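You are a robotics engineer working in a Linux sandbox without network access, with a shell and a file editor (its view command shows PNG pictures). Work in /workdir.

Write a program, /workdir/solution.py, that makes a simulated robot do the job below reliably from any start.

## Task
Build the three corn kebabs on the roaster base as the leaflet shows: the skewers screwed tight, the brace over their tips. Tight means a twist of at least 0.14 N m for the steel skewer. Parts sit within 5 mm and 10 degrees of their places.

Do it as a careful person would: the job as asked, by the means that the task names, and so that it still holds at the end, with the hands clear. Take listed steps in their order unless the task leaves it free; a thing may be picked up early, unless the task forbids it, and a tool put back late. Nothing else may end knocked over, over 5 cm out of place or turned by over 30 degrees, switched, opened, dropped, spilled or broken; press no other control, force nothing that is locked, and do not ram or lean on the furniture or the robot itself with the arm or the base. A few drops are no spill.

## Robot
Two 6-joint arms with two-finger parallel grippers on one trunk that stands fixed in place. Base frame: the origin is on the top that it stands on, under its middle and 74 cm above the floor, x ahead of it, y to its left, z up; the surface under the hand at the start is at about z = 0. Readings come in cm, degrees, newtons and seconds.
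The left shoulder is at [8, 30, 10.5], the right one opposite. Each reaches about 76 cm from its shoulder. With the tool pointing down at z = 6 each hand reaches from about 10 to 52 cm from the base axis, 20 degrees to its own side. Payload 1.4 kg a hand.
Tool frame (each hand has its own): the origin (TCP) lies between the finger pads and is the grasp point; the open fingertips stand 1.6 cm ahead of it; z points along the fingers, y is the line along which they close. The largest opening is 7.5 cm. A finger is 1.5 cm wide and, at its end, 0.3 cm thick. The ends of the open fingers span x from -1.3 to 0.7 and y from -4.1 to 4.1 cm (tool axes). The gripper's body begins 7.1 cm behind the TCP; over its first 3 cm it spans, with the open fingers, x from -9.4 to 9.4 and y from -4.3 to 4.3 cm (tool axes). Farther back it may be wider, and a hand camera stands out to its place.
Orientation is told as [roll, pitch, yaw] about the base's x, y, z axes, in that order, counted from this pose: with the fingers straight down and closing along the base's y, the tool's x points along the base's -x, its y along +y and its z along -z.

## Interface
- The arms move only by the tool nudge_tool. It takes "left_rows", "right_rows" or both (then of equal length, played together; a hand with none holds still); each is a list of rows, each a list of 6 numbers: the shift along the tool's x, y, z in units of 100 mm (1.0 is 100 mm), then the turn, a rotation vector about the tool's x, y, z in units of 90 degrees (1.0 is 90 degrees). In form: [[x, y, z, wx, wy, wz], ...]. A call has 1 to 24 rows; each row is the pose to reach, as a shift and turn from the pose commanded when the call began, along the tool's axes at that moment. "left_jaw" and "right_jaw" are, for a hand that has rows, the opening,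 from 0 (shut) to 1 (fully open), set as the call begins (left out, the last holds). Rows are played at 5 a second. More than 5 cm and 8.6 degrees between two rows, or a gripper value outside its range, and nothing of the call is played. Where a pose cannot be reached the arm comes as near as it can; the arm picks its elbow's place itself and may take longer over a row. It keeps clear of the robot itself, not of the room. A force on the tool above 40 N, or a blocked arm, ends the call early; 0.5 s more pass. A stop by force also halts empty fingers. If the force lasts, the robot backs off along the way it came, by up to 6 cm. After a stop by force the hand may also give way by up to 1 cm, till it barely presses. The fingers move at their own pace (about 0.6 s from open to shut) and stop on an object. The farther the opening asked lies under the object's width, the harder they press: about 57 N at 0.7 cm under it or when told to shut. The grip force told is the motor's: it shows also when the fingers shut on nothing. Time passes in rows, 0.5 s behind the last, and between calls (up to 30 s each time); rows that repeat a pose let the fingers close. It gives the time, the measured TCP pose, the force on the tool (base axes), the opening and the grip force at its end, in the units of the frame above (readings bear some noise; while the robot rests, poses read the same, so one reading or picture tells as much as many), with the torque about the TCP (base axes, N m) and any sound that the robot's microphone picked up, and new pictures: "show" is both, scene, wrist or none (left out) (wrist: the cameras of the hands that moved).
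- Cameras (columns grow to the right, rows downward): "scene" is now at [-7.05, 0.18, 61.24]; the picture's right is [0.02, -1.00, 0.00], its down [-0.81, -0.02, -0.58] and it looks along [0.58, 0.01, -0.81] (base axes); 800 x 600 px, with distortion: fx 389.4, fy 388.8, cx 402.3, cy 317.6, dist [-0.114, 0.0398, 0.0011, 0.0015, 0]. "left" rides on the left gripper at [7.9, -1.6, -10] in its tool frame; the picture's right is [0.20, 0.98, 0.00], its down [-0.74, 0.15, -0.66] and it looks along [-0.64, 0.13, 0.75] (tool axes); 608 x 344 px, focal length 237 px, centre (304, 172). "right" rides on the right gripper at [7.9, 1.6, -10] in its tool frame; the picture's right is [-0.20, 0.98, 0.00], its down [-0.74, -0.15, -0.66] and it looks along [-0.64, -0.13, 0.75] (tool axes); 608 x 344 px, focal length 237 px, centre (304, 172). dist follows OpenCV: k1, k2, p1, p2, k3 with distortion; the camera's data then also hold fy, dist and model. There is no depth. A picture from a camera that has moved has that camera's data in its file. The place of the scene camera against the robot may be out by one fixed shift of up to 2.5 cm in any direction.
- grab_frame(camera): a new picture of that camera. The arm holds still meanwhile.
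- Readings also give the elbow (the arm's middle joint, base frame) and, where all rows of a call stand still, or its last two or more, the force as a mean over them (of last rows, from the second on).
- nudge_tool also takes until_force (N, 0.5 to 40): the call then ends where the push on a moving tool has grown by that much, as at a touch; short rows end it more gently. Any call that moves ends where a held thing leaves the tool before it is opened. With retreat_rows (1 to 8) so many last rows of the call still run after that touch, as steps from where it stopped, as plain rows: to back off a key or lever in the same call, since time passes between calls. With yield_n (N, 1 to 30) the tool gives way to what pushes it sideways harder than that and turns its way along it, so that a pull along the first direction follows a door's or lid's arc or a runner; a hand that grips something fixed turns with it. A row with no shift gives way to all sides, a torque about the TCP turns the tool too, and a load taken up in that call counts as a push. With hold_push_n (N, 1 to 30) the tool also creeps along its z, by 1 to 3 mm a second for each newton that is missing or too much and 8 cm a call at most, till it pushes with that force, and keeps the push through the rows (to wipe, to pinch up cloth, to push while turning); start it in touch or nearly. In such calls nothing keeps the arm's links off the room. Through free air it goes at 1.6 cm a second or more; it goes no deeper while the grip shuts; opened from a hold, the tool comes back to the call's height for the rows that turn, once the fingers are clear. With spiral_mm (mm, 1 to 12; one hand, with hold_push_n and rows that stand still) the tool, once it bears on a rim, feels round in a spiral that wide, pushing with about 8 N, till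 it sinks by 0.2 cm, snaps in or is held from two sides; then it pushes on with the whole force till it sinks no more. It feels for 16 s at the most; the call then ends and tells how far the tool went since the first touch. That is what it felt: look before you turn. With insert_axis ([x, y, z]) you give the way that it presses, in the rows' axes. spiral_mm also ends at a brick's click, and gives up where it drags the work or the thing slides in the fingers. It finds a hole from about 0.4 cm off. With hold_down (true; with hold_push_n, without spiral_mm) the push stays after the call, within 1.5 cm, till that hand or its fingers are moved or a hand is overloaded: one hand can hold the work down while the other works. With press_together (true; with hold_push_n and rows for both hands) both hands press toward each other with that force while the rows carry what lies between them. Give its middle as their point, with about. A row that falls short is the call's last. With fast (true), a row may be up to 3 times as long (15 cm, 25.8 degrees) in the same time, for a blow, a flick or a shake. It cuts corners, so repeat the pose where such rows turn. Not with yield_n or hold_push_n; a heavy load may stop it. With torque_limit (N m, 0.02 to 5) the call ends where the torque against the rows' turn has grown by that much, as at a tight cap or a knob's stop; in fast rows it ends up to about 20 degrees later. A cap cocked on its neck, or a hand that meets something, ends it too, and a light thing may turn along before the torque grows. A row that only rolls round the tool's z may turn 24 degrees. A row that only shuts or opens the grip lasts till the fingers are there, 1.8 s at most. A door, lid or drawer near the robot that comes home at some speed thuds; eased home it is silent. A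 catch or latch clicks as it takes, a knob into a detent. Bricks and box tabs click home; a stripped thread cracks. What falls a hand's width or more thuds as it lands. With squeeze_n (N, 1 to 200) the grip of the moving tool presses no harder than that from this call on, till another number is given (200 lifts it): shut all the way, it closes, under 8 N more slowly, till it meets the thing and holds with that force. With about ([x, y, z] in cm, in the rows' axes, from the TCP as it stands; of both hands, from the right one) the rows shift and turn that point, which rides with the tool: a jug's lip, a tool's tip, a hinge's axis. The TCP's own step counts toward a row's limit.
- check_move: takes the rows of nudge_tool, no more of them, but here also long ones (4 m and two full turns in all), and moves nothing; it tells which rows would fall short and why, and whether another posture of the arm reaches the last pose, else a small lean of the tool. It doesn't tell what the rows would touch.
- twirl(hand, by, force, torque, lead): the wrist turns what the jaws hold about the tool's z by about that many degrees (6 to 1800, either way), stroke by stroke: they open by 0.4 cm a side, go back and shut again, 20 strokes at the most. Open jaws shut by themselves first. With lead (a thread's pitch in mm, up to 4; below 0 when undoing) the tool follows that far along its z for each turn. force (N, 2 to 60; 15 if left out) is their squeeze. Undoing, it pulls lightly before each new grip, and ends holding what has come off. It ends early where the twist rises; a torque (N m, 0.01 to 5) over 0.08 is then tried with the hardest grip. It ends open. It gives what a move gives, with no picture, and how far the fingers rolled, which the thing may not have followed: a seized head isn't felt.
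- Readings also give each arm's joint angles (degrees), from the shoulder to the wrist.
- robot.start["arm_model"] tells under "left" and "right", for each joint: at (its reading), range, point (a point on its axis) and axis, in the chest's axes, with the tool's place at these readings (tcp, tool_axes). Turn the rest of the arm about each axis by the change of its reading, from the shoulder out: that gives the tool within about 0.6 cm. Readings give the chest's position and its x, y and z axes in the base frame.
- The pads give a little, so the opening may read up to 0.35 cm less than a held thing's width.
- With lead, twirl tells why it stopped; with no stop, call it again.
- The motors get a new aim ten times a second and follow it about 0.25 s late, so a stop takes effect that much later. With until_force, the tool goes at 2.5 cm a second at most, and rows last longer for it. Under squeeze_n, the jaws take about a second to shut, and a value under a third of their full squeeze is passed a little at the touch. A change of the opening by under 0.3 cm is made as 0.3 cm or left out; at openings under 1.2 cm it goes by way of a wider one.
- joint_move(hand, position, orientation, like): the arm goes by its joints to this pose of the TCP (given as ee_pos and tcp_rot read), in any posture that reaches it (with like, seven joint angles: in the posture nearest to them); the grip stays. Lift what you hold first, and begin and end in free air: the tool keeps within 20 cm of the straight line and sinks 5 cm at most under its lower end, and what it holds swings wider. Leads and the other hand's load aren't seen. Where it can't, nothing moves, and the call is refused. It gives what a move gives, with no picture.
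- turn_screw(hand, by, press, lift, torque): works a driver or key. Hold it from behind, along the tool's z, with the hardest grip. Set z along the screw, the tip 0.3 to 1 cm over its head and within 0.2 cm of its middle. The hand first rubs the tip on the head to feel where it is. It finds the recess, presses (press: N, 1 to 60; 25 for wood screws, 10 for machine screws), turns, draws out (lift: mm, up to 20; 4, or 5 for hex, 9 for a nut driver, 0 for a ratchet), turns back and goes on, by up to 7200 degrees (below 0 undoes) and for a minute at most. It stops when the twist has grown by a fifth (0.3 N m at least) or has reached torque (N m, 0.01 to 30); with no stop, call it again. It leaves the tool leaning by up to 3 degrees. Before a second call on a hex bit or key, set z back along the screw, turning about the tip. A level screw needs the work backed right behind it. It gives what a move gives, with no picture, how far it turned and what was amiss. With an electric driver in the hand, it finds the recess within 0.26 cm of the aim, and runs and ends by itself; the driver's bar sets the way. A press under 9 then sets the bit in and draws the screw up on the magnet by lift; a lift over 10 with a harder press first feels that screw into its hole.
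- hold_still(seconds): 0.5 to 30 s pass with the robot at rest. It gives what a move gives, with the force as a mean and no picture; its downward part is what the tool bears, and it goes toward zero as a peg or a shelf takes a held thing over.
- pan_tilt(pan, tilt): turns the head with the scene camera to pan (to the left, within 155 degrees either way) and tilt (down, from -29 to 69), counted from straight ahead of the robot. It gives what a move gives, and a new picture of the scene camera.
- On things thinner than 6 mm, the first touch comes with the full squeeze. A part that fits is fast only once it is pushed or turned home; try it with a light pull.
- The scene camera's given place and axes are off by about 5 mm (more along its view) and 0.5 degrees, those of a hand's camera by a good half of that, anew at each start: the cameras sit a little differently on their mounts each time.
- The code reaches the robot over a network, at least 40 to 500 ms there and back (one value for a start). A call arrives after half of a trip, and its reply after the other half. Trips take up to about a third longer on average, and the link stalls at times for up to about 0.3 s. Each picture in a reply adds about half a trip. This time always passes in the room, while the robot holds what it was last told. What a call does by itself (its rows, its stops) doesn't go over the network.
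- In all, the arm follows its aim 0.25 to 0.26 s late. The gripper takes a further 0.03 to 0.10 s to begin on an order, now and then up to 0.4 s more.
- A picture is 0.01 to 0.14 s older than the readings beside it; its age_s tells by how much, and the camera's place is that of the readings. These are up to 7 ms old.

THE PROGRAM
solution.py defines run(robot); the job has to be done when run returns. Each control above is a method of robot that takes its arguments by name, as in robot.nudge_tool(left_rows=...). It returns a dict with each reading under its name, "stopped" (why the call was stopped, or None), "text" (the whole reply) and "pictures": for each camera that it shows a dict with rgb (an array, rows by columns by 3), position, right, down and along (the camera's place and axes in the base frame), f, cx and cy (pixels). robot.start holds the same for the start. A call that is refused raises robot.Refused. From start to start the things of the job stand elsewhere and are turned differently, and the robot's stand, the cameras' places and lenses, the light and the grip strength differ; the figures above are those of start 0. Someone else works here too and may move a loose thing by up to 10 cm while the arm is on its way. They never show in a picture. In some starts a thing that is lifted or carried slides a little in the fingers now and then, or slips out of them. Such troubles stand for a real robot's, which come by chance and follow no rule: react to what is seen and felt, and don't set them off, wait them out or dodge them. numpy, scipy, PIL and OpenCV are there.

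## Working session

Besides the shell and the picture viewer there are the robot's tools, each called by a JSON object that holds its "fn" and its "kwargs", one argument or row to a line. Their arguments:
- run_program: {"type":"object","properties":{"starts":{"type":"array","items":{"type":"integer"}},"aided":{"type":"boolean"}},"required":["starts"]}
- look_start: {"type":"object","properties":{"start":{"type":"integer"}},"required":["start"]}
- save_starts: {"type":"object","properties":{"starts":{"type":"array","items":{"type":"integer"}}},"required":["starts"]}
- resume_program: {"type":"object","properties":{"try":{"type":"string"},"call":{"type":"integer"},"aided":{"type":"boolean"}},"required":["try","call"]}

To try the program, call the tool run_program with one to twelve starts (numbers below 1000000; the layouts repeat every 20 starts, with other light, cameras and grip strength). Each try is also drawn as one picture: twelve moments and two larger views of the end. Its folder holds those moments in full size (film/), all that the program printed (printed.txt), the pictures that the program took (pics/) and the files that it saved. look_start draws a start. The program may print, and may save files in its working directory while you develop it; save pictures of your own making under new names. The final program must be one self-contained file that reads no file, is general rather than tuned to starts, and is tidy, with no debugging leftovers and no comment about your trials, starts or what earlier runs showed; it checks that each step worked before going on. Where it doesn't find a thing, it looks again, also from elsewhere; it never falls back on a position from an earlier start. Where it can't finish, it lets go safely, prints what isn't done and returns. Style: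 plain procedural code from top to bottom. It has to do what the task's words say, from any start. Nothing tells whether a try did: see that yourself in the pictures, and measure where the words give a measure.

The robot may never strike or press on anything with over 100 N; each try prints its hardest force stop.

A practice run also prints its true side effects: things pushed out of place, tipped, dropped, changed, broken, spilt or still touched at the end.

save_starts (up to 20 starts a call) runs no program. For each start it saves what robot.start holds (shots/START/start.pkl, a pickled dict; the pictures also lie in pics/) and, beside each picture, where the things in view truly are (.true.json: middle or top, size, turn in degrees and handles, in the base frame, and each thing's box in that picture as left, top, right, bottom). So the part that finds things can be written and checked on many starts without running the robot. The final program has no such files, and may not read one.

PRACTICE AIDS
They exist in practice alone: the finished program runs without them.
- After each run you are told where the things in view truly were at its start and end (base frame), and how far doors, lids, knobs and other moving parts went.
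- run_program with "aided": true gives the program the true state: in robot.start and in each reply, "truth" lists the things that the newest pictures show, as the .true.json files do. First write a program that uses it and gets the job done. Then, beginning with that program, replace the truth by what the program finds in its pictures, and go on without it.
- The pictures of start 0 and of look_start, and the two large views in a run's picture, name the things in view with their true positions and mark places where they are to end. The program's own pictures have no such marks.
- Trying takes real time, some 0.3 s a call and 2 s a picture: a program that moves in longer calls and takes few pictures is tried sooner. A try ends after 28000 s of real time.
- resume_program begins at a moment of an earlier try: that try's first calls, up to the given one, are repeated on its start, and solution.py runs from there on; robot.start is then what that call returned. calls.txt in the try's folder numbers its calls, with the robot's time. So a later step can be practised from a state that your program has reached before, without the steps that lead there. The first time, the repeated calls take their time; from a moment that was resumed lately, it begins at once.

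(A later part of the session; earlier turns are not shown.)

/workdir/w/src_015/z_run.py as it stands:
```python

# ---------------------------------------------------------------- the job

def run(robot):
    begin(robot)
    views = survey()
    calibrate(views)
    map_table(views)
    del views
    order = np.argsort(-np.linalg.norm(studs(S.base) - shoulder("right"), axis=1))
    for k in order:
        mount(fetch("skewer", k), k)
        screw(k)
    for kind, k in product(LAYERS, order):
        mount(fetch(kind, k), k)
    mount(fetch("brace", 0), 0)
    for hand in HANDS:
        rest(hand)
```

```bash
cd /workdir && cat src/g_room.py src/h_survey.py src/i_plan.py
```

```text
# ---------------------------------------------------------------- keeping clear of things

def balls(points, radius):
    """Obstacles are balls: rows of a middle and a radius."""
    points = np.reshape(points, (-1, 3))
    return np.c_[points, np.full(len(points), radius)]


NOTHING = np.zeros((0, 4))
PART_BALLS = {
    "skewer": np.vstack([balls(0.95 * UP, 1.4), balls(np.linspace(2.4 * UP, 13.3 * UP, 22), 0.25)]),
    "brace": np.vstack([balls(np.vstack(BRACE_PLATE)[::3] - 0.15 * UP, 0.2), balls(UP, 0.9), balls(3.1 * UP, 1.3)]),
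    **{kind: np.vstack([balls(arc(radius - 0.5, 0, 330, 12) + z * UP, 0.5) for z in (0.5, height - 0.5)]
                       + [balls(height / 2 * UP, height / 2)]) for kind, (radius, height) in ROUNDS.items()}}
ROBOT_BALLS = np.vstack([balls(np.linspace([6, y, 2], [6, y, 12], 4), 4.5) for y in (30, -30)]
                        + [balls(np.linspace([-1, 0, 2], [-6, 0, 60], 16), 5)])
BODY_CORNERS = np.vstack([part.points for part in BODY_PARTS])
FINGER_EDGES = np.vstack([np.linspace(part.points[:4], part.points[4:8], 6).reshape(-1, 3) for part in FINGER_PARTS])
JOINT_LEVERS = np.array([0.7, 0.7, 0.55, 0.4, 0.3, 0.2])  # cm for a degree


def balls_of(part):
    own = PART_BALLS[part.kind]
    return np.c_[part.x[:3] + own[:, :3] @ axes_of(part.x).T, own[:, 3]]


def base_balls():
    if S.base is None:
        return NOTHING
    return np.vstack([balls(arc(9.5, 0, 354, 60) + S.base[:3] + 1.2 * UP, 0.65), balls(studs(S.base) + 0.5 * UP, 1.4)])


def obstacles(hand, *without):
    """All that this hand could hit while the other one rests, but for the given parts."""
    other = HANDS[1 - HANDS.index(hand)]
    q = stance(other, *REST)
    knots, (point, axes) = linkage(other, q)[0], true_pose(other, q)
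    arm = [balls(np.linspace(knots[:-1], knots[1:], 5), 6), balls(wrist_motor(other, q), 5),
           balls(point + (BODY_CORNERS * mirror(other)) @ axes.T, 3)]
    parts = [balls_of(part) for part in S.loose + built() if not any(part is thing for thing in without)]
    return np.vstack([ROBOT_BALLS, S.fixed, base_balls()] + arm + parts)


def above_ground(points):
    """How far points are from the table and the boards."""
    gaps = points[:, 2]
    for x in S.boards:
        outside = abs((points - [x[0], x[1], 0]) @ about(2, x[2]))[:, :2] - x[3:5]
        gaps = np.minimum(gaps, np.maximum(outside.max(1), points[:, 2] - BOARD))
    return gaps


def hull_gap(hull, points, radii):
    return ((points @ hull.equations[:, :3].T + hull.equations[:, 3]).max(1) - radii).min()


def clearance(hand, q, width, room, load=NOTHING):
    """How much more than the least safe gap the arm and its load (balls in tool axes) keep from everything."""
    if joint_room(q) < 0.5:
        return -np.inf
    knots, (point, axes) = linkage(hand, q)[0], true_pose(hand, q)
    limbs = np.vstack([balls(np.linspace(knots[1], knots[2], 5), 4.5), balls(knots[3], 4.5), balls(wrist_motor(hand, q), 3.8)])
    cargo = np.c_[point + load[:, :3] @ axes.T, load[:, 3]]
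    spheres = np.vstack([limbs, cargo])
    gaps = [(cdist(spheres[:, :3], room[:, :3]) - spheres[:, 3:] - room[:, 3]).min(),
            (above_ground(spheres[:, :3]) - spheres[:, 3]).min()]
    near = np.vstack([room[cdist(room[:, :3], [point - 7 * axes[:, 2]])[:, 0] < 20],
                      balls(np.linspace(knots[0], knots[1], 5), 3.5)])
    local = (near[:, :3] - point) @ axes * mirror(hand)
    folded = np.c_[local[:, 0], abs(local[:, 1]) - width / 2, local[:, 2]]
    gaps += [hull_gap(part, local, near[:, 3]) - 0.5 for part in BODY_PARTS]
    gaps += [hull_gap(part, folded, near[:, 3]) - 0.2 for part in FINGER_PARTS]
    fingers = np.vstack([(FINGER_EDGES + [0, width / 2, 0]) * [1, side, 1] for side in (1, -1)])
    gaps += [above_ground(point + fingers @ axes.T).min() - 0.15,
             above_ground(point + (BODY_CORNERS * mirror(hand)) @ axes.T).min() - 0.5]
    return min(gaps)


def off_body(hand, q):
    """How far the hand is from the robot's trunk and shoulders."""
    point, axes = forward(hand, q)
    return (cdist(point + (BODY_CORNERS * mirror(hand)) @ axes.T, ROBOT_BALLS[:, :3]) - ROBOT_BALLS[:, 3]).min()


def allowed(hand, path):
    """Whether the robot lets the arm take these postures; it is asked about those that come near its body."""
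    near = [q for q in path if off_body(hand, q) < 8.5]
    for first in range(0, len(near), 20):
        lead_in = np.linspace(S.command[hand], near[first], 4)[1:-1]
        answer = S.robot.check_move(**rows_for(hand, [*lead_in, *near[first:first + 20]]))["text"]
        if any(int(row) > len(lead_in) for row in re.findall(r"\d+", answer.split("(")[0])):
            return False
    return True


def allowed_loosely(hand, path):
    """Whether these postures are allowed even if the tool is a little off to any side."""
    poses, shifts = [true_pose(hand, q) for q in path], arc(0.6, 0, 270, 4) - 0.2 * UP
    return allowed(hand, [joints_for(hand, point + shift, axes) for point, axes in poses for shift in shifts])


def between(start, end):
    count = int(norm((end - start) * JOINT_LEVERS) / 1.5) + 2
    return np.linspace(start, end, count + 1)[1:]


def distance(start, end):
    return norm((end - start) * JOINT_LEVERS)


def sprout(hand, tree, target):
    """A chain of the tree made longer by a random posture: close by, or high above the way to the target."""
    if S.chance.random() < 0.6:
        chain = tree[S.chance.integers(len(tree))]
        point, axes = true_pose(hand, chain[-1])
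        return chain + [joints_for(hand, point + S.chance.normal(2 * UP, 3), turn(S.chance.normal(0, 10, 3)) @ axes)]
    first, last = forward(hand, tree[0][0])[0], forward(hand, target)[0]
    point = first + (last - first) * S.chance.uniform(-0.1, 0.7) + S.chance.normal(0, 4, 3)
    point[2] = S.chance.uniform(10, 28)
    q = joints_for(hand, point, tool_axes(bearing(point - shoulder(hand)) + S.chance.uniform(-50, 50), S.chance.uniform(0, 50)))
    return min(tree, key=lambda chain: distance(chain[-1], q)) + [q]


def route(hand, start, end, width, load):
    """A short chain of postures with free ways between them; the margin may shrink only at its ends."""
    room = obstacles(hand)
    ends = [(q, clearance(hand, q, width, room, load)) for q in (start, end)]

    def free(q):
        margin = min(1.5, *(gap - 0.15 + 0.1 * distance(q, posture) for posture, gap in ends))
        return clearance(hand, q, width, room, load) > margin

    def passable(first, last):
        path = between(first, last)
        return free(last) and all(map(free, S.chance.permutation(path))) and allowed(hand, path[:-1])

    if passable(start, end):
        return [end]
    trees, found = ([[start]], [[end]]), []
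    for k in range(1500):
        own, other = trees[k % 2], trees[1 - k % 2]
        chain = sprout(hand, own, other[0][0])
        if passable(*chain[-2:]):
            own.append(chain)
            partner = min(other, key=lambda rest: distance(rest[-1], chain[-1]))
            if passable(chain[-1], partner[-1]):
                found.append(partner + chain[::-1] if k % 2 else chain + partner[::-1])
        if len(found) > 2 or found and k > 100:
            break
    if not found:
        raise Trouble(f"the {hand} hand finds no free way")
    chain = min(found, key=lambda chain: sum(map(distance, chain, chain[1:])))
    for _ in range(2):
        rest, chain = [q for a, b in zip(chain, chain[1:]) for q in ((a + b) / 2, b)], chain[:1]
        while rest:
            k = next(k for k in reversed(range(len(rest))) if k == 0 or passable(chain[-1], rest[k]))
            chain, rest = chain + [rest[k]], rest[k + 1:]
        chain.reverse()
    return chain[1:]


def load_of(part):
    """The balls of a held part in tool axes, also as they would be if it slid down in the fingers."""
    if part is None:
        return NOTHING
    own = np.vstack([PART_BALLS[part.kind], PART_BALLS[part.kind][::2] - [0, 0, 1.2, 0]])
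    return np.c_[(own[:, :3] - part.grasp[0]) @ part.grasp[1], own[:, 3]]


def travel(hand, end, width=None):
    """Takes the hand, with what it holds, round all obstacles to a posture."""
    if distance(end, stance(hand, *REST)) > 1:
        rest(HANDS[1 - HANDS.index(hand)])
    for q in route(hand, S.goal[hand], end, max(opening(hand), width or 0), load_of(S.held[hand])):
        stopped = follow(hand, between(S.goal[hand], q), step=4 if S.held[hand] is None else 3, jaw=width)
        if stopped:
            raise Trouble(f"the {hand} hand was stopped on its way: {stopped}")


def rest(hand):
    if distance(S.goal[hand], stance(hand, *REST)) > 1:
        travel(hand, stance(hand, *REST))
        anchor(hand)

# ---------------------------------------------------------------- looking over the table

# Where a hand looks from: bearing (inward) and distance from its foot, height, yaw (inward) and pitch.
REST = (-10, 24, 20, 0, 20)
SURVEY = [(-35, 24, 16, 0, 0), (-35, 34, 20, 10, 22), (-20, 26, 17, -70, 10), (-15, 16, 12.5, 0, -15),
          (0, 23, 16.5, 0, 0), (0, 33, 20, 0, 20), (15, 37, 20.5, -40, 30), (10, 25, 17, 80, 15),
          (25, 42, 20.5, 20, 35), (30, 30, 26, -20, 30), (42, 40, 20, -25, 32), (47, 33, 18.5, 30, 18),
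          (35, 25, 16, -60, 0), (50, 17, 12.5, 10, -12)]


def stance(hand, swing, distance, height, yaw, pitch):
    swing, yaw = -SIDE[hand] * swing, -SIDE[hand] * yaw
    point = shoulder(hand) * [1, 1, 0] + distance * heading(swing) + height * UP
    return joints_for(hand, point, tool_axes(swing + yaw, pitch), USUAL_FAULT)


def rising(hand, point, axes, height):
    """A path straight up; the fingers swing outward as far as the wrist needs it."""
    path, outward = [], bearing(point - shoulder(hand))
    for z in np.linspace(point[2], height, int(abs(height - point[2])) + 2)[1:]:
        for _ in range(40):
            q = joints_for(hand, np.r_[point[:2], z], axes)
            if q[3] < JOINT_HIGH[3] - 2:
                break
            axes = turn(2 * heading(outward - 90)) @ axes
        path.append(q)
    return path


def survey():
    """Pictures from many postures of both arms, and from the head with the arms here and there."""
    for hand in HANDS:
        follow(hand, rising(hand, *goal(hand), 20), step=2.5)
        follow(hand, [stance(hand, *REST)])
        anchor(hand)
    views = [look("scene")]
    for hand in HANDS:
        for number, place in enumerate(SURVEY + [REST]):
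            follow(hand, [stance(hand, *place)], step=4.5)
            views.append(look(hand))
            if number in (1, 12):
                views.append(look("scene"))
    return views


def survey_again():
    """Pictures from new postures near the first ones, as far as they are clear of what now stands on the table."""
    views = [look("scene")]
    for hand in HANDS:
        room = obstacles(hand)
        for place in SURVEY:
            postures = (stance(hand, *S.chance.normal(place, [3, 1.5, 1, 12, 3])) for _ in range(12))
            for q in islice((q for q in postures if joint_room(q) > 2 and clearance(hand, q, FULL_OPEN, room) > 1.5
                             and allowed(hand, [q])), 1):
                travel(hand, q, FULL_OPEN)
                views.append(look(hand))
        rest(hand)
    return views

# ---------------------------------------------------------------- planning grasps
# A grasp is the tool's pose in the axes of the part. A site is where a part is to go on.

PAD = np.array([-0.15, 0, 0.8])  # the point of the finger pads through which a part's axis runs
WIDTHS = {"skewer": 2 * ROD, "brace": 2 * KNOB_RADIUS, **{kind: 2 * radius + 0.1 for kind, (radius, _) in ROUNDS.items()}}
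PLAY = 1.6  # how much wider than a part the fingers open round it
LIFT = 2.8  # how far a part is lifted before it is carried off
HOVER = 1.3  # how far above its site a part is lined up


def grasp_at(height, pitch, spin=0.0):
    axes = tool_axes(spin, pitch)
    return height * UP - axes @ PAD, axes


def grasp_height(kind, pitch):
    """Rounds are held as low as the fingertips allow, skewers as low as leaves room for the tip."""
    cosine, sine = np.cos(np.radians(pitch)), abs(np.sin(np.radians(pitch)))
    if kind in ROUNDS:
        return 0.8 * cosine + 1.05 * sine + 0.25
    return 3.3 if kind == "brace" else float(np.clip(4.3 + 0.2 * (44 - abs(pitch)), 4.3, 8))


def posture(hand, point, axes, grasp):
    """The joint angles at which a part in this grasp has this pose."""
    return joints_for(hand, point + axes @ grasp[0], axes @ grasp[1])


def ease(q):
    """How comfortable a posture is."""
    return min(joint_room(q), 15) / 30 - abs(q[5]) / 200 - abs(q[4]) / 200


def way_in(hand, q, width, room):
    """A posture a little way off, from which the open hand has a straight way to this one."""
    point, axes = true_pose(hand, q)
    back = unit(axes[:, 0] * [1, 1, 0])
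    for up, aside in ((4.5, 0), (4, 3), (4, -3), (8.5, 0), (1.5, 5), (3, -7), (1.5, -7), (6, -5), (6, 5)):
        path = line(hand, (point, axes), (point + up * UP + aside * back, axes))
        if (joint_room(path[-1]) > 2 and min(clearance(hand, path[-1], w, room) for w in (0, width)) > 0.7
                and all(clearance(hand, q, width, room) > 0 for q in path)):
            return path[-1]
    return None


def picks(hand, part, pitch):
    """Yields ways to take hold of a part with the fingers at this pitch to its axis, best first."""
    room, others, options = obstacles(hand), obstacles(hand, part), []
    places = [part.x]
    if part.kind in ROUNDS and axis_of(part.x)[2] < 0.5:
        places.append(place_of(part.x[:3] + axis_of(part.x) * ROUNDS[part.kind][1], axes_of(part.x) @ about(0, 180)))
    for x, spin in product(places, range(0, 360, 10)):
        for higher, play in ((0, PLAY), (0, 1.0), (0.35, 1.0)):
            grasp = grasp_at(grasp_height(part.kind, pitch) + higher, pitch, spin)
            q, width = posture(hand, x[:3], axes_of(x), grasp), WIDTHS[part.kind] + play
            if joint_room(q) > 3 and all(distance(q, bad) > 2.5 for bad in S.failed) and clearance(hand, q, width, room) > 0:
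                lifted = posture(hand, x[:3] + UP, axes_of(x), grasp)
                score = min(clearance(hand, lifted, width, others), 1) + min(off_body(hand, q), 7) / 5
                score += ease(q) + play / 2 - higher
                options.append(SimpleNamespace(hand=hand, part=part, x=x, grasp=grasp, q=q, width=width, score=score))
                break
    for option in sorted(options, key=lambda option: -option.score):
        lifted = posture(hand, option.x[:3] + LIFT * UP, axes_of(option.x), option.grasp)
        if clearance(hand, lifted, 0, others) > 0:
            option.entry = way_in(hand, option.q, option.width, room)
            if option.entry is not None and allowed_loosely(hand, [*np.linspace(option.entry, option.q, 4), lifted]):
                yield option


def plan_mount(hand, kind, grasp, site, ahead=False):
    """The part's axes with which it best goes down onto a site, and how low it gets; or None.
    Ahead of the pick any such axes will do, but they must leave room to spare."""
    room, width, best = obstacles(hand), WIDTHS[kind] + 1.2, None
    heights = np.linspace(site.top[2] + HOVER, site.seat, int(2 * (site.top[2] + HOVER - site.seat)) + 2)
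    for yaw in site.yaws:
        path, gaps = [posture(hand, np.r_[site.top[:2], heights[0]], about(2, yaw), grasp)], []
        while joint_room(path[-1]) > (5 if ahead else 2.5) and len(gaps) < len(heights):
            gaps.append(clearance(hand, path[-1], width, room))
            if gaps[-1] < (0.05 if ahead else -0.1):
                gaps.pop()
                break
            path.append(posture(hand, np.r_[site.top[:2], heights[min(len(gaps), len(heights) - 1)]], about(2, yaw), grasp))
        if gaps and heights[len(gaps) - 1] <= site.seat + site.slide + 0.01:
            low = heights[len(gaps) - 1]
            score = ease(path[0]) + min(gaps[0], 2) / 2 + min(np.median(gaps), 1) - 0.4 * low
            if best is None or score > best.score:
                best = SimpleNamespace(axes=about(2, yaw), low=low, score=score)
            if ahead:
                break
    return best


def nearer_first(point):
    return sorted(HANDS, key=lambda hand: norm(point - shoulder(hand)))


def plan_direct(part, site):
    """A pick with which the part can go straight onto the site, or None."""
    pitches = (44, 40, 48, 35, 30, 25, 20) if part.kind == "skewer" else (30, 35, 25, 40, 44, 20, 50, 57, 65)
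    if axis_of(part.x)[2] < 0.5:
        pitches = (65, 58, 72)
    for pitch, hand in product(pitches, nearer_first(part.x[:3])):
        for pick in picks(hand, part, pitch):
            if plan_mount(hand, part.kind, pick.grasp, site, True):
                return pick
            if part.kind != "brace":
                break
    return None


def free_spots(part):
    """Level places with room all round, those in front of the base first."""
    points = lattice((14, 2), (44, 2), 0) + [28, 0, 0]
    room = np.vstack([obstacles(hand, part) for hand in HANDS])
    room = room[room[:, 2] - room[:, 3] < 4]
    reach = abs(PART_BALLS[part.kind][:, :2]).max() + 1.5
    for point in sorted(points, key=lambda point: norm(point - S.base[:3] + [16, 0, 0])):
        on_board = above_ground(point + np.vstack([arc(reach), np.zeros(3)]) + 0.5 * UP) < 0
        if (on_board.all() or not on_board.any()) and (cdist([point[:2]], room[:, :2]) - room[:, 3]).min() > reach + 1.5:
            yield point + BOARD * on_board[0] * UP


def plan_put(hand, part, grasp, spot):
    """Yields places at the spot where a part in this grasp can be let go, upright or on its side."""
    room, spin = obstacles(hand, part), bearing(grasp[1][:, 1]) - 90
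    outward = bearing(spot - shoulder(hand))
    for lying, swing in product((0, 90) if part.kind in ROUNDS else (0,), (0, -30, 30, -60, 60, -90, 90, 180)):
        axes = about(2, outward + swing) @ about(1, lying) @ about(2, -spin)
        x = place_of(spot + UP * (ROUNDS[part.kind][0] if lying else 0), axes)
        path = [posture(hand, x[:3] + z * UP, axes, grasp) for z in (0.1, 2, 4)]
        if all(joint_room(q) > 3 and clearance(hand, q, WIDTHS[part.kind] + 1.2, room) > 0 for q in path):
            if allowed_loosely(hand, path):
                yield x


def plan_relay(part, site):
    """A pick, and a place to set the part down from where it can go straight onto the site; or None."""
    pitches = (20, 0, 35, -20, 10, -10, -30) if axis_of(part.x)[2] > 0.5 else (60, 75, 90)
    options = [pick for pitch, hand in product(pitches, nearer_first(part.x[:3])) for pick in islice(picks(hand, part, pitch), 1)]
    for spot in islice(free_spots(part), 0, 90, 3) if options else ():
        for pick in options[:4]:
            for x in islice(plan_put(pick.hand, part, pick.grasp, spot), 0, 5 if part.kind == "brace" or axis_of(part.x)[2] < 0.5 else 1):
                was, part.x = part.x, x
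                onward = plan_direct(part, site)
                part.x = was
                if onward:
                    return pick, x
    return None


def plan_strokes(foot, height, pitches, width, least):
    """The hand, grasp and range of yaws with the longest clockwise stroke about a skewer; or None."""
    options = []
    for hand, pitch in product(HANDS, pitches):
        room, grasp = obstacles(hand), grasp_at(height, pitch)
        yaws = np.arange(175, -180, -5) + bearing(foot - shoulder(hand))
        path = [posture(hand, foot, about(2, yaw), grasp) for yaw in yaws]
        free = [joint_room(q) > 3 and clearance(hand, q, width + PLAY, room) > 0.15 for q in path]
        edges = np.flatnonzero(np.diff(np.r_[0, free, 0])).reshape(-1, 2)
        for first, end in edges[edges[:, 1] - edges[:, 0] > least / 5]:
            options.append(SimpleNamespace(hand=hand, width=width, yaws=yaws[first:end], path=path[first:end]))
    for option in sorted(options, key=lambda option: -len(option.yaws)):
        for option.door in np.argsort(abs(np.arange(len(option.yaws)) - len(option.yaws) / 2)):
            option.entry = way_in(option.hand, option.path[option.door], width + PLAY, obstacles(option.hand))
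            if option.entry is not None:
                return option
    return None


def site_for(kind, k):
    """Where a part goes on at stud k: the top, the seat's height and how far the part may slide to it by itself."""
    x, yaws = seat(kind, k, S.stacks[k]), range(0, 360, 10)
    top = np.r_[x[:2], S.base[2] + (STUD_TOP if kind == "skewer" else BOSS_TOP + SKEWER)]
    if kind == "skewer":
        return SimpleNamespace(top=top, seat=x[2], slide=0, yaws=yaws)
    if kind == "brace":
        return SimpleNamespace(top=top, seat=x[2] + 0.1, slide=0.7, yaws=x[5] + 120 * np.arange(3))
    return SimpleNamespace(top=top, seat=x[2] + 0.3, slide=4.2, yaws=yaws)
```

```bash
cd /workdir && cat src/j_act.py src/z_run.py
```

```text
# ---------------------------------------------------------------- seeing what a hand holds
# A slip is how a held part has moved since it was gripped: shifted across the fingers, along their
# closing line and along its own axis, and turned about these three through the pads.

SLIP_SPREAD = np.array([0.05, 0.08, 1, 2, 10, 3])


def hole_shows(view, kind, x):
    """Up to 0.2, by how much darker than its surroundings the picture is where a round at x has its hole."""
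    if kind not in ROUNDS:
        return 0.0
    axis = axis_of(x)
    face = x[:3] + axis * ROUNDS[kind][1] * ((view.eye - x[:3]) @ axis > 0)
    bright = sample(view.image, project(view, np.vstack([face, rim(face, axis, 0.85, view.eye, count=4)]))).max(1)
    return 0.7 * float(np.clip(1 - bright[0] / (bright[1:].min() + 1), 0, 0.3))


def sight(view, kind, x, reach=0.5):
    """The place of a part that stands at about x, as one picture has it; None if it is not there."""
    found, _ = search([view], SHAPES[kind], x, lattice((reach, 0.1), (reach, 0.1), 0, 0, 0, 0))
    lean = 1 if kind == "skewer" else 2
    found, share = fit([view], SHAPES[kind], found, [0.2, 0.2, 0.02, lean, lean, 3 * (kind == "brace")], (3, 2, 1.5))
    note("    sight", kind, "n", S.robot.n, found - x, "share", share, hole_shows(view, kind, found), true_of(kind, found))  #dev
    show([view], SHAPES[kind], found)  #dev
    return found if share + hole_shows(view, kind, found) > (0.58 if kind in ROUNDS else 0.5) else None


def holds(hand):
    return S.held[hand] is not None and opening(hand) > max(WIDTHS[S.held[hand].kind] - 1.2, 0.2)


def held_place(hand, slip):
    """The place of the held part if it has slipped so."""
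    (point, axes), (offset, tool) = pose(hand), S.held[hand].gripped
    own, pad = axes @ tool.T, point + axes @ PAD
    frame = np.transpose([np.cross(axes[:, 1], own[:, 2]), axes[:, 1], own[:, 2]])
    swing = turn(frame @ slip[3:6])
    return place_of(pad + swing @ (point - own @ offset - pad + frame @ slip[:3]), swing @ own)


def grasp_on(hand, x):
    point, axes = pose(hand)
    return axes_of(x).T @ (point - x[:3]), axes_of(x).T @ axes


def variant(view, **changes):
    return SimpleNamespace(**{**vars(view), "free": view.free.copy(), "fields": {}, **changes})


def on_held(view, part):
    """The picture for fitting the held part. In its own hand's picture a round lies in front of the fingers."""
    in_front = view.name != "scene" and part.kind in ROUNDS
    return variant(view, free=view.frame if in_front else view.free, of_base=False)


def round_held(view, part, x):
    """The picture without the held part."""
    view, spheres = variant(view, of_base=True), balls_of(SimpleNamespace(kind=part.kind, x=x))
    for centre, radius in zip(spheres[:, :3], spheres[:, 3]):
        hide(view, rim(centre, view.axes[:, 2], radius + 0.25, view.eye + UP))
    return view


def see_held(hand, view):
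    """Measures how the held part sits in the fingers; gives its place."""
    part = S.held[hand]
    if not holds(hand):
        raise Trouble(f"the {part.kind} has slipped out of the fingers")
    view = on_held(view, part)

    def shape(slip, view):
        return SHAPES[part.kind](held_place(hand, slip), view)

    tries = [search([view], shape, np.r_[part.slip[:2], down, 0, angle, 0], lattice(0, 0, (0.3, 0.06), 0, (3, 0.75), 0), 1.5)
             for down in np.arange(-2.4, 1, 0.6) + part.slip[2] / 2 for angle in range(-24, 25, 6)]
    guesses = [part.slip, np.zeros(6)] + [guess for guess, _ in sorted(tries, key=lambda found: -found[1])[:3]]
    fits = [fit([view], shape, guess, SLIP_SPREAD, prior=np.zeros(6)) for guess in guesses]
    scores = [share + hole_shows(view, part.kind, held_place(hand, slip)) - 0.1 * min(abs(slip[2] - part.slip[2]), 0.6)
              for slip, share in fits]
    part.slip = fits[np.argmax(scores)][0]
    x = held_place(hand, part.slip)
    note("    held", part.kind, "n", S.robot.n, "slip", part.slip, "share", fits[np.argmax(scores)][1], np.array(scores), "at", x, true_of(part.kind, x))  #dev
    show([view], shape, part.slip)  #dev
    part.grasp = grasp_on(hand, x)
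    return x


def follow_base(views, guess):
    """Takes a new place of the base if the pictures clearly have it there rather than at the old one."""
    _, before = fit(views, base_shape, S.base, [0.05, 0.05, 0, 0, 0, 0.4], (1.5, 1.5))
    base, share = fit(views, base_shape, np.r_[guess[:2], S.base[2:5], guess[5]], [0.3, 0.3, 0, 0, 0, 3])
    note("    base", base - S.base, before, share)  #dev
    if share > max(before + 0.17, 0.35):
        note("    BASE MOVED")  #dev
        S.base = base
    elif before < 0.25:
        raise Trouble("the base is not where it was")


def see_site(hand, k):
    """The held part's place, and the top and yaw of its site as the arm's readings have them.
    The pictures of hand and head are fitted together; if the base has shifted, that is noted."""
    part, wrist, scene = S.held[hand], look(hand), look("scene")
    x = see_held(hand, wrist)
    views = [on_held(wrist, part), on_held(scene, part), round_held(wrist, part, x), round_held(scene, part, x)]
    base, _ = search(views[2:], base_shape, S.base, lattice((1.2, 0.2), (1.2, 0.2), 0, 0, 0, (8, 2)), 1.5)
    follow_base(views[2:], base)

    def shape(p, view):
        drift, shift = np.r_[p[6:9], 0, 0, 0], np.r_[p[9:11], 0, 0, 0, p[11]]
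        if view.of_base:
            return base_shape(S.base + shift - drift * (view.name == hand), view)
        return SHAPES[part.kind](held_place(hand, p) + drift * (view.name != hand), view)

    p, _ = fit(views, shape, np.r_[part.slip, np.zeros(6)], np.r_[SLIP_SPREAD, [0.1] * 5, 0.7], prior=np.zeros(12))
    shares = [fit([view], shape, p, np.eye(12)[0] * 1e-3, (1.5,))[1] for view in views]  #dev
    x = held_place(hand, p)
    part.slip, part.grasp = p[:6], grasp_on(hand, x)
    top = S.base[:3] + np.r_[p[9:11], 0] - p[6:9] + about(2, p[11]) @ (site_for(part.kind, k).top - S.base[:3])
    note("    site", p, "shares", np.array(shares), "off", x[:3] - top)  #dev
    show(views, shape, p)  #dev
    return x, top, S.base[5] + p[11]


# ---------------------------------------------------------------- taking parts and putting them on

SQUEEZE = {"skewer": 200, "brace": 40, **{kind: 6 for kind in ROUNDS}}
LOW_HOVER = 0.45
AIMS = [(0, 0), (-0.2, 0.22), (-0.2, -0.22), (-0.3, 0), (0.15, 0.25), (0.15, -0.25), (0.3, 0)]  # outward and sideways
PRESS = 1.0  # how far below a site's top a part is sent; the soft arm turns that into a light push


def bring(hand, point, axes, **options):
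    """Takes the held part along a straight line to a pose."""
    offset, tool = S.held[hand].grasp
    return move(hand, point + axes @ offset, axes @ tool, **options)


def take(pick):
    """Grips a part and lifts it."""
    hand, part = pick.hand, pick.part
    note("take", part.kind, hand, pick.x, "pitch", round(np.degrees(np.arccos(-pick.grasp[1][2, 2]))), "n", S.robot.n, "t", S.reply["time"])  #dev
    travel(hand, pick.entry, pick.width)
    x = sight(look(hand), part.kind, pick.x)
    S.failed.append(pick.q)
    if x is None:
        raise Trouble(f"the {part.kind} is not where it was")
    axes = axes_of(np.r_[pick.x[:5], x[5]])
    point = x[:3] + axes @ pick.grasp[0]
    stopped = move(hand, point + 0.7 * unit(goal(hand)[0] - point), axes @ pick.grasp[1], step=1.2)
    stopped = stopped or move(hand, point, step=1)
    if stopped or norm(pose(hand)[0] - point) > 0.9:
        raise Trouble(f"the {hand} hand is held up on its way to the {part.kind}")
    settle(hand, 0.13)
    width = grip(hand, 0, SQUEEZE[part.kind], 8)
    note("    width", width)  #dev
    if not max(WIDTHS[part.kind] - 0.6, 0.15) < width < WIDTHS[part.kind] + 0.4:
        raise Trouble(f"the fingers have not got the {part.kind}")
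    S.failed.pop()
    S.held[hand], S.loose = part, [other for other in S.loose if other is not part]
    across = pose(hand)[1][:, 1]
    part.slip = np.zeros(6)
    part.gripped = grasp_on(hand, x + np.r_[across * (across @ (pose(hand)[0] - x[:3] - axes @ pick.grasp[0])), 0, 0, 0])
    see_held(hand, look(hand))
    move(hand, goal(hand)[0] + LIFT * UP, step=1)
    see_held(hand, look(hand))


def line_up(hand, k, aim):
    """Brings the held part to just over its site, off by the aim; gives the site's top.
    A nut that touches its stud slides outward as the wrist gives way, so it starts a little inward."""
    inward = 0.2 * (S.held[hand].kind == "skewer")
    hover = about(2, bearing(pose(hand)[1][:, 2])) @ [aim[0] - inward, aim[1], LOW_HOVER]
    for count in range(4):
        x, top, yaw = see_site(hand, k)
        axes = about(2, x[5] + (wrap(yaw - x[5], 120) if S.held[hand].kind == "brace" else 0))
        miss = x[:3] - top - hover
        if count and norm(miss * [1, 1, 0.4]) < 0.15 and norm(turn_of(axes.T @ axes_of(x))) < 1.5:
            break
        if miss[2] < -0.2 or miss[2] < 0.6 and norm(miss[:2]) > 0.6:
            move(hand, goal(hand)[0] + (HOVER - LOW_HOVER - miss[2]) * UP, step=1)
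        bring(hand, top + hover, axes, step=0.8)
        offset, tool = S.held[hand].grasp
        settle(hand, 0.1, -tool.T @ offset)
    return top


def depth(hand, top):
    return top[2] - held_place(hand, S.held[hand].slip)[2]


def has_sunk(hand, top):
    """Whether the held part has gone onto its site, by the readings and by a picture."""
    note("    press", held_place(hand, S.held[hand].slip)[:3] - top, force(hand))  #dev
    if depth(hand, top) < 0.55:
        return False
    miss = see_held(hand, look(hand))[:3] - top
    return miss[2] < -0.5 and norm(miss[:2]) < 0.7


def feel_in(hand, top):
    """Presses the held part lightly on its site; if it only begins to go on, it is moved round in growing circles."""
    move(hand, goal(hand)[0] - (LOW_HOVER + PRESS) * UP, step=0.4)
    (centre, axes), radii = goal(hand), (0.05, 0.17, 0.27, 0.35)
    if has_sunk(hand, top):
        return True
    for inner, outer in zip(radii, radii[1:]) if depth(hand, top) > 0.2 else ():
        points = centre + np.linspace(inner, outer, 17)[:, None] * arc(1, 0, 360, 17)
        follow(hand, [joints_for(hand, point, axes) for point in points], step=0.22)
        if has_sunk(hand, top):
            move(hand, centre, step=0.3)
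            return True
    move(hand, centre + (PRESS + HOVER) * UP, step=0.8)
    return False


def let_go(hand):
    grip(hand, WIDTHS[S.held[hand].kind] + 1.2, rows=3)
    S.held[hand] = None


def leave(hand):
    """Draws the open hand away."""
    way_out = way_in(hand, S.goal[hand], opening(hand), obstacles(hand))
    if way_out is None:
        note("    no way out")  #dev
        follow(hand, rising(hand, *goal(hand), goal(hand)[0][2] + 5), step=1.2)
    else:
        move(hand, *true_pose(hand, way_out), step=1.5)


def mount(hand, k):
    """Puts the held part on at stud k."""
    part = S.held[hand]
    site = site_for(part.kind, k)
    plan = plan_mount(hand, part.kind, part.grasp, site)
    if plan is None:
        raise Trouble(f"the {part.kind} cannot be put on as it is held")
    note("mount", part.kind, k, site.top, "low", plan.low, "n", S.robot.n)  #dev
    hovers = [posture(hand, site.top + height * UP, plan.axes, part.grasp) for height in (3, 2.2, HOVER)]
    travel(hand, next(q for q in hovers if joint_room(q) > 2))
    if not any(feel_in(hand, line_up(hand, k, aim)) for aim in AIMS):
        raise Trouble(f"the {part.kind} does not go on")
    if part.kind != "skewer":
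        move(hand, goal(hand)[0] - (site.top[2] - PRESS - plan.low) * UP, step=0.8)
    note("    low", held_place(hand, part.slip), force(hand))  #dev
    x = seat(part.kind, k, S.stacks[k]) + np.r_[0.25 * (part.kind == "skewer") * UP, 0, 0, 0]
    S.stacks[k] = S.stacks[k] + [part.kind]
    let_go(hand)
    seen = sight(look(hand), part.kind, x) is not None
    leave(hand)
    if not seen and sight(look(hand), part.kind, x) is None:
        raise Trouble(f"the {part.kind} is not seen in its place")


def put_down(hand, x):
    part = S.held[hand]
    note("put down", part.kind, x, "n", S.robot.n)  #dev
    travel(hand, posture(hand, x[:3] + 4 * UP, axes_of(x), part.grasp))
    see_held(hand, look(hand))
    bring(hand, x[:3] + 0.6 * UP, axes_of(x), step=1.2)
    settle(hand, 0.15)
    bring(hand, x[:3] - 0.1 * UP, axes_of(x), step=0.5)
    part.x = x
    S.loose.append(part)
    let_go(hand)
    leave(hand)
    found = sight(look(hand), part.kind, x, 1.0)
    part.x = x if found is None else found


def fetch(kind, k):
    """Takes a part of this kind so that it can go on at stud k, if need be by way of a free spot; gives the hand."""
    site = site_for(kind, k)
    parts = sorted([part for part in S.loose if part.kind == kind], key=lambda part: norm(part.x[:3] - S.base[:3]))
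    for _ in range(2):
        for part in parts:
            pick = plan_direct(part, site)
            if pick:
                take(pick)
                return pick.hand
        relay = next(filter(None, (plan_relay(part, site) for part in parts)), None)
        if relay is None:
            break
        take(relay[0])
        put_down(relay[0].hand, relay[1])
    raise Trouble(f"no {kind} is found within reach")


# ---------------------------------------------------------------- screwing a skewer tight

def turn_skewer(plan, degrees, squeeze, **options):
    """Turns a skewer clockwise stroke by stroke, by so many degrees or till the twist has stopped two
    strokes in a row; tells whether it has."""
    hand, path, stops = plan.hand, plan.path, 0
    note("turn", hand, plan.yaws[[0, -1]], "n", S.robot.n, "t", S.reply["time"])  #dev
    travel(hand, plan.entry, plan.width + PLAY)
    move(hand, *true_pose(hand, path[plan.door]), step=1.2)
    at = plan.door
    while degrees > 0 and stops < 2:
        follow(hand, path[at::-1])
        settle(hand, 0.12)
        if abs(grip(hand, 0, squeeze, 5) - plan.width) > 0.3:
            note("    width", opening(hand))  #dev
            raise Trouble("the fingers have not got the skewer")
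        held = opening(hand)  #dev
        stopped = follow(hand, path, **options)
        if stopped and "torque" not in stopped:
            raise Trouble(f"the {hand} hand was stopped in turning the skewer: {stopped}")
        stops, degrees = stops + 1 if stopped else 0, degrees - 5 * (len(path) - 1)
        at = int(np.argmin([norm(q - S.goal[hand]) for q in path]))
        note("    stroke", held, bool(stopped), 5 * at, torque(hand), force(hand))  #dev
        grip(hand, plan.width + PLAY, rows=2)
    follow(hand, path[at:plan.door] + path[at:plan.door:-1] + [path[plan.door]])
    move(hand, *true_pose(hand, plan.entry), step=1.5)
    return stops == 2


def screw(k):
    """Spins the skewer down by its rod, then tightens it by its nut."""
    foot = seat("skewer", k, [])[:3]
    spin = plan_strokes(foot, 11, (0, 15, 30), 2 * ROD, 40)
    tighten = plan_strokes(foot, 1.55, (-22, -30), 2 * NUT_RADIUS - 0.1, 20)
    if spin is None or tighten is None:
        raise Trouble("there is no room for turning the skewer")
    turn_skewer(spin, 1150, 30, step=2)
    if not turn_skewer(tighten, 1300, 40, step=0.5, torque_limit=0.2):
        raise Trouble("the skewer does not get tight")
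    rest(tighten.hand)

# ---------------------------------------------------------------- the job

def clear_hands():
    """Sets down what a hand still holds, and takes both hands to rest."""
    for hand in HANDS:
        part = S.held[hand]
        if holds(hand):
            places = (x for above in (0, 0.8) for spot in islice(free_spots(part), 60)
                      for x in plan_put(hand, part, part.grasp, spot + above * UP))
            x = next(places, None)
            if x is None:
                raise Trouble(f"there is no place to set the {part.kind} down")
            put_down(hand, x)
        elif distance(S.goal[hand], stance(hand, *REST)) > 1:
            S.held[hand] = None
            grip(hand, opening(hand) + 1, rows=3)
            leave(hand)
        rest(hand)


def take_stock(kind, k, below):
    """Finds the base and the loose parts anew, and whether the part that was being put on is on."""
    views = survey_again()
    S.stacks[k] = below
    guess = find_base(views)
    guess = S.base if guess is None else guess
    follow_base(nearest_views(views, guess[:3] + RIM_TOP * UP, 10), guess)
    x = seat(kind, k, below)
    found = part_at(nearest_views(views, x[:3] + UP), kind, x)
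    note("stock", kind, found.x - x, found.likeness, S.base)  #dev
    if found.likeness > 0.95 and norm(found.x[:3] - x[:3]) < 0.6:
        S.stacks[k] = below + [kind]
    S.loose = find_parts(views)
    note("    loose", [(part.kind, part.x) for part in S.loose])  #dev


def put_on(kind, k):
    """Puts a part on at stud k; after any trouble it looks over the table and begins again."""
    below = S.stacks[k]
    for attempt in range(6):
        try:
            if attempt:
                clear_hands()
                take_stock(kind, k, below)
            if S.stacks[k] == below:
                mount(fetch(kind, k), k)
            if kind == "skewer":
                screw(k)
            return
        except (Trouble, S.robot.Refused) as trouble:
            note("TROUBLE", trouble, "n", S.robot.n, "t", S.reply["time"])  #dev
            last = trouble
    raise Trouble(last)


def learn_table():
    """Calibrates the robot and finds all things, from a second survey if the first one does not do."""
    for _ in range(2):
        views = survey()
        if calibrate(views) and map_table(views):
            return
    raise Trouble("the roaster base is not found")


def run(robot):
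    begin(robot)
    left = [kind for kind in ("skewer", *LAYERS) for _ in range(3)] + ["brace"]
    try:
        learn_table()
        order = cycle(np.argsort(-np.linalg.norm(studs(S.base) - shoulder("right"), axis=1)))
        while left:
            put_on(left[0], next(order))
            left.pop(0)
    except (Trouble, robot.Refused) as trouble:
        print(f"Not done, because {trouble}. Still to be put on: {', '.join(left)}.")
    try:
        clear_hands()
    except (Trouble, robot.Refused) as trouble:
        print(f"The hands are not back at rest, because {trouble}.")
    note("DONE t", S.reply["time"], left)  #dev
```

```bash
cd /workdir && sed -n 178,215p src/b_view.py; cat w/build.py w/devlog.py w/rp.py w/tr.sh w/dev.py
```

```text
            weighted = slope.T * weights / (1 + ((gap - slope @ step) * 3 / span) ** 2)
            step = np.linalg.solve(weighted @ slope + np.eye(len(loose)),
                                   weighted @ gap - (x - prior)[loose] / spread[loose])
        x[loose] += step * spread[loose]
    return x, float((weights * (abs(gap - slope @ step) < 0.8)).sum() / max(seen.sum(), 0.2 * len(seen)))


def edge_field(view, blur):
    """The direction of the edges near each pixel (as a doubled angle), of length 1000 at a clear edge."""
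    if blur not in view.fields:
        gx, gy = cv2.Sobel(view.image, cv2.CV_32F, 1, 0) / 8, cv2.Sobel(view.image, cv2.CV_32F, 0, 1) / 8
        xx, xy, yy = (gx * gx).sum(2), (gx * gy).sum(2), (gy * gy).sum(2)
        field = np.dstack([xx - yy, 2 * xy]) * (view.free / (xx + yy + 60))[..., None]
        view.fields = {blur: (cv2.GaussianBlur(field, (0, 0), blur) * 1000).astype(np.int16)}
    return view.fields[blur]


def along_edges(view, pixels, directions, blur):
    """From 1 where an edge runs in the given direction to -1 where one runs across it."""
    field, (u, v) = sample(edge_field(view, blur), pixels) / 1000, np.moveaxis(unit(directions), -1, 0)
    return field[..., 0] * (v * v - u * u) - field[..., 1] * 2 * u * v


def lie_along(views, points, tangents, blur):
    """How well each row of points, with its tangents, lies along the pictures' edges."""
    total = 0
    for view in views:
        pixels = project(view, points)
        total = total + along_edges(view, pixels, project(view, points + 0.05 * tangents) - pixels, blur).mean(-1)
    return total / max(len(views), 1)


def lattice(*ranges):
    """All combinations of offsets; a range is (reach, step), or 0 for none."""
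    axes = [np.arange(-r[0], r[0] + 1e-6, r[1]) if r else [0.0] for r in ranges]
    return np.stack(np.meshgrid(*axes, indexing="ij"), -1).reshape(-1, len(ranges))


# build.py final | build.py EXP.py|main [RUN CALL]
import sys,glob,re
a=sys.argv[1:]
parts=[open(f).read() for f in sorted(glob.glob('/workdir/src/[a-y]_*.py'))]
parts.append(open('/workdir/src/z_run.py' if a[0] in('final','main') else a[0]).read())
s='\n'.join(parts)
if a[0]=='final':
    s=''.join(l for l in s.splitlines(True) if '#dev' not in l)
else:
    rp=(glob.glob('/workdir/runs/%s_*'%a[1])[0]+'/log.pkl',int(a[2])) if len(a)>1 else ()
    s+='\nREPLAY=%r\n'%(rp,)+open('/workdir/w/devlog.py').read()
compile(s,'solution.py','exec')
open('/workdir/solution.py','w').write(s)

# ---------------------------------------------------------------- dev harness
import pickle, time, os, sys, traceback
np.set_printoptions(precision=2, suppress=True, linewidth=220)
NOTES = []
def note(*a):
    NOTES.append(' '.join(str(round(x, 3) if isinstance(x, float) else x) for x in a))
    if getattr(S, 'echo', 0): print(NOTES[-1])
def _pack(r):
    r = dict(r)
    r['pictures'] = {k: dict(p, rgb=cv2.imencode('.png', p['rgb'], [cv2.IMWRITE_PNG_COMPRESSION, 1])[1]) for k, p in (r.get('pictures') or {}).items()}
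    return r
def _unpack(r):
    r = dict(r)
    r['pictures'] = {k: dict(p, rgb=cv2.imdecode(p['rgb'], 1)) for k, p in (r.get('pictures') or {}).items()}
    return r
def load_log(path):
    out = []
    with open(path, 'rb') as f:
        while True:
            try: out.append(pickle.load(f))
            except EOFError: return out
def true_of(kind, x):
    T = [np.array(t['centre']) for t in S.robot.truth or [] if kind in t['name'] and ('brace' in t['name']) == (kind == 'brace')]
    c = x[:3] + axis_of(x) * (ROUNDS[kind][1] / 2 if kind in ROUNDS else 6.75)
    return 'true-est %s' % min((t - c for t in T), key=norm) if T and kind != 'brace' else ''
def show(views, shape, p):
    if not S.robot.f: return
    os.makedirs('ov', exist_ok=True)
    for name in {v.name for v in views}:
        vs = [v for v in views if v.name == name]
        im = cv2.resize(vs[0].image[..., ::-1], None, fx=2, fy=2, interpolation=cv2.INTER_CUBIC)
        for v in vs:
            P = np.vstack(shape(p, v))
            for u, ok in zip(project(v, P), shows(v, P)):
                if abs(u).max() < 2000: cv2.circle(im, (int(round(2 * u[0] + .5)), int(round(2 * u[1] + .5))), 1, (255, 0, 255) if ok else (255, 200, 0), -1)
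        if name == 'scene':
            u = (project(vs[0], S.base[:3] + 8 * UP) * 2).astype(int); im = im[max(u[1] - 230, 0):u[1] + 200, max(u[0] - 250, 0):u[0] + 250]
        cv2.imwrite('ov/%04d_%s%d.jpg' % (S.robot.n, name, len(views)), im, [cv2.IMWRITE_JPEG_QUALITY, 88])
class ReplayEnd(BaseException): pass
class Tape:
    def __init__(s, robot, replay=None, upto=0):
        s.robot, s.n, s.upto = robot, 0, upto
        s.old = load_log(replay) if replay else None
        s.f = open('log.pkl', 'wb') if robot else None
        s.Refused = robot.Refused if robot else KeyError
        s.start = _unpack(s.old[0][2]) if s.old else robot.start
        s.truth = s.start.get('truth')
        s.put(('start', {}, _pack(s.start)))
    def put(s, e):
        if s.f: pickle.dump(e, s.f); s.f.flush()
    def __getattr__(s, name):
        def call(**kw):
            s.n += 1
            if s.old and s.n <= s.upto:
                if s.n >= len(s.old): raise ReplayEnd()
                e = s.old[s.n]
                if e[0] != name: note('!!REPLAY MISMATCH', s.n, e[0], name); raise ReplayEnd()
                r = _unpack(e[2]); s.put(e)
            else:
                if not s.robot: raise ReplayEnd()
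                r = getattr(s.robot, name)(**kw); s.put((name, kw, _pack(r)))
            if r.get('truth'): s.truth = r['truth']
            if 'time' in r:
                hs = [h for h in HANDS if h + '_rows' in kw or kw.get('hand') == h]
                extra = [l for l in r['text'].split('\n') if l and not l.startswith(('time', 'left_', 'right_', 'chest', 'head', 'left joints', 'right joints', 'stopped', 'pictures'))]
                if extra or r['stopped'] or getattr(S, 'verbose', 0):
                    note('  #%d t%.0f' % (s.n, r['time']), name, *['%s %s F%s T%s w%.2f g%.0f' % (h[0], r[h + '_ee_pos'], r[h + '_ft_force'], r[h + '_wrist_torque'], r[h + '_width'], r[h + '_gripper_force']) for h in hs], r['stopped'] or '', *extra)
            return r
        return call
_run = run
def run(robot):
    t0 = time.process_time()
    try: _run(Tape(robot, *REPLAY))
    except ReplayEnd: note('replay end')
    except Exception:
        note(traceback.format_exc()); print(traceback.format_exc()[-160:])
    finally:
        note('cpu', time.process_time() - t0)
        if robot: open('out.txt', 'w').write('\n'.join(NOTES) + '\n')
# exec'd helper: replay(RUN, upto, code, hook) runs the run's own solution offline; returns its namespace
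import glob,sys,os
def replay(name,upto=10**6,code=None,hook=None):
    d=glob.glob('/workdir/runs/'+name)[0]
    src=open(code or d+'/solution.py').read()
    ns={};exec(compile(src,'solution.py','exec'),ns)
    if hook: hook(ns)
    cwd=os.getcwd();os.chdir(d)
    ns['REPLAY']=(d+'/log.pkl',upto);ns['run'](None);os.chdir(cwd);return ns
for d in /workdir/runs/$1_start*; do echo "== ${d##*_} $(grep -E '^DONE' $d/out.txt | cut -c1-60) nowayout $(grep -c 'no way out' $d/out.txt)"; grep -E "TROUBLE|BASE MOVED|Traceback|^  #" $d/out.txt | grep -v -E "torque grew|stops so far: [0-9]+$" | cut -c1-200 | head -${2:-8}; done
import pickle,glob,sys,time
for f in sorted(glob.glob('/workdir/src/[a-y]_*.py')): exec(compile(open(f).read(),f,'exec'))
np.set_printoptions(precision=2,suppress=True,linewidth=200)
note=print
def fresh(): S.stacks=[[],[],[]];S.base=None;S.failed=[];S.loose=[];S.fault={'left':USUAL_FAULT.copy(),'right':USUAL_FAULT.copy(),'scene':np.zeros(6)}
def rq(r,h): return inverse(h,np.array(r[h+'_ee_pos']),Rotation.from_euler('xyz',r[h+'_tcp_rot'],degrees=True).as_matrix()@TOOL_DOWN)
def overlay(v,curves,size=300,pad=1.3,gam=0.7,txt=''):
    U=project(v,np.vstack(curves));u=(U.min(0)+U.max(0))/2;s=size/((U.max(0)-U.min(0)).max()*pad)
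    M=np.array([[s,0,size/2-u[0]*s],[0,s,size/2-u[1]*s]])
    im=cv2.warpAffine(v.image[...,::-1],M,(size,size),flags=cv2.INTER_CUBIC);im=((im/255.)**gam*255).astype(np.uint8)
    for p in (U-u)*s+size/2: cv2.circle(im,(int(round(p[0])),int(round(p[1]))),1,(255,0,255),-1)
    cv2.putText(im,txt,(2,12),0,.45,(255,0,0),1)
    return im
def sheet(ims,cols=6,out='/workdir/w/o.png'):
    ims=list(ims)
    while len(ims)%cols: ims.append(ims[0]*0)
    cv2.imwrite(out,np.vstack([np.hstack(ims[i:i+cols]) for i in range(0,len(ims),cols)]))
exec(open('/workdir/w/devlog.py').read().split('_run = run')[0].replace('def note(','def note2('))
def dataset(k,cal=True):
    """views of the survey of start k, truth"""
    d=sorted(glob.glob('/workdir/runs/01[012]_start%d'%k))[0];L=load_log(d+'/log.pkl');fresh();V=[];T=[];last=L[0][2]
    for name,kw,r in L[1:]:
        if 'time' in r: last=r
        for t in r.get('truth') or []:
            if not any(t['name']==u['name'] and norm(np.array(t['centre'])-u['centre'])<1 for u in T): T.append(t)
        for h,p in _unpack(r)['pictures'].items():
            V.append(make_view(h,p,{g:(rq(last,g),last[g+'_width']) for g in HANDS}))
    if cal:
        S.fault,S.spots,poses=pickle.load(open('/workdir/w/cal/%d.pkl'%k,'rb'))
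        for v,p in zip(V,poses): place_view(v);v.eye,v.axes,v.f=p
    return V,T
STARTS=[0,1,2]+list(range(4,20))

def crop(v,p,r,size=100):
    u=project(v,p);s=size/(2*r*v.f/((p-v.eye)@v.axes[:,2]))
    return cv2.warpAffine(v.image[...,::-1],np.array([[s,0,size/2-u[0]*s],[0,s,size/2-u[1]*s]]),(size,size),flags=cv2.INTER_CUBIC)
```

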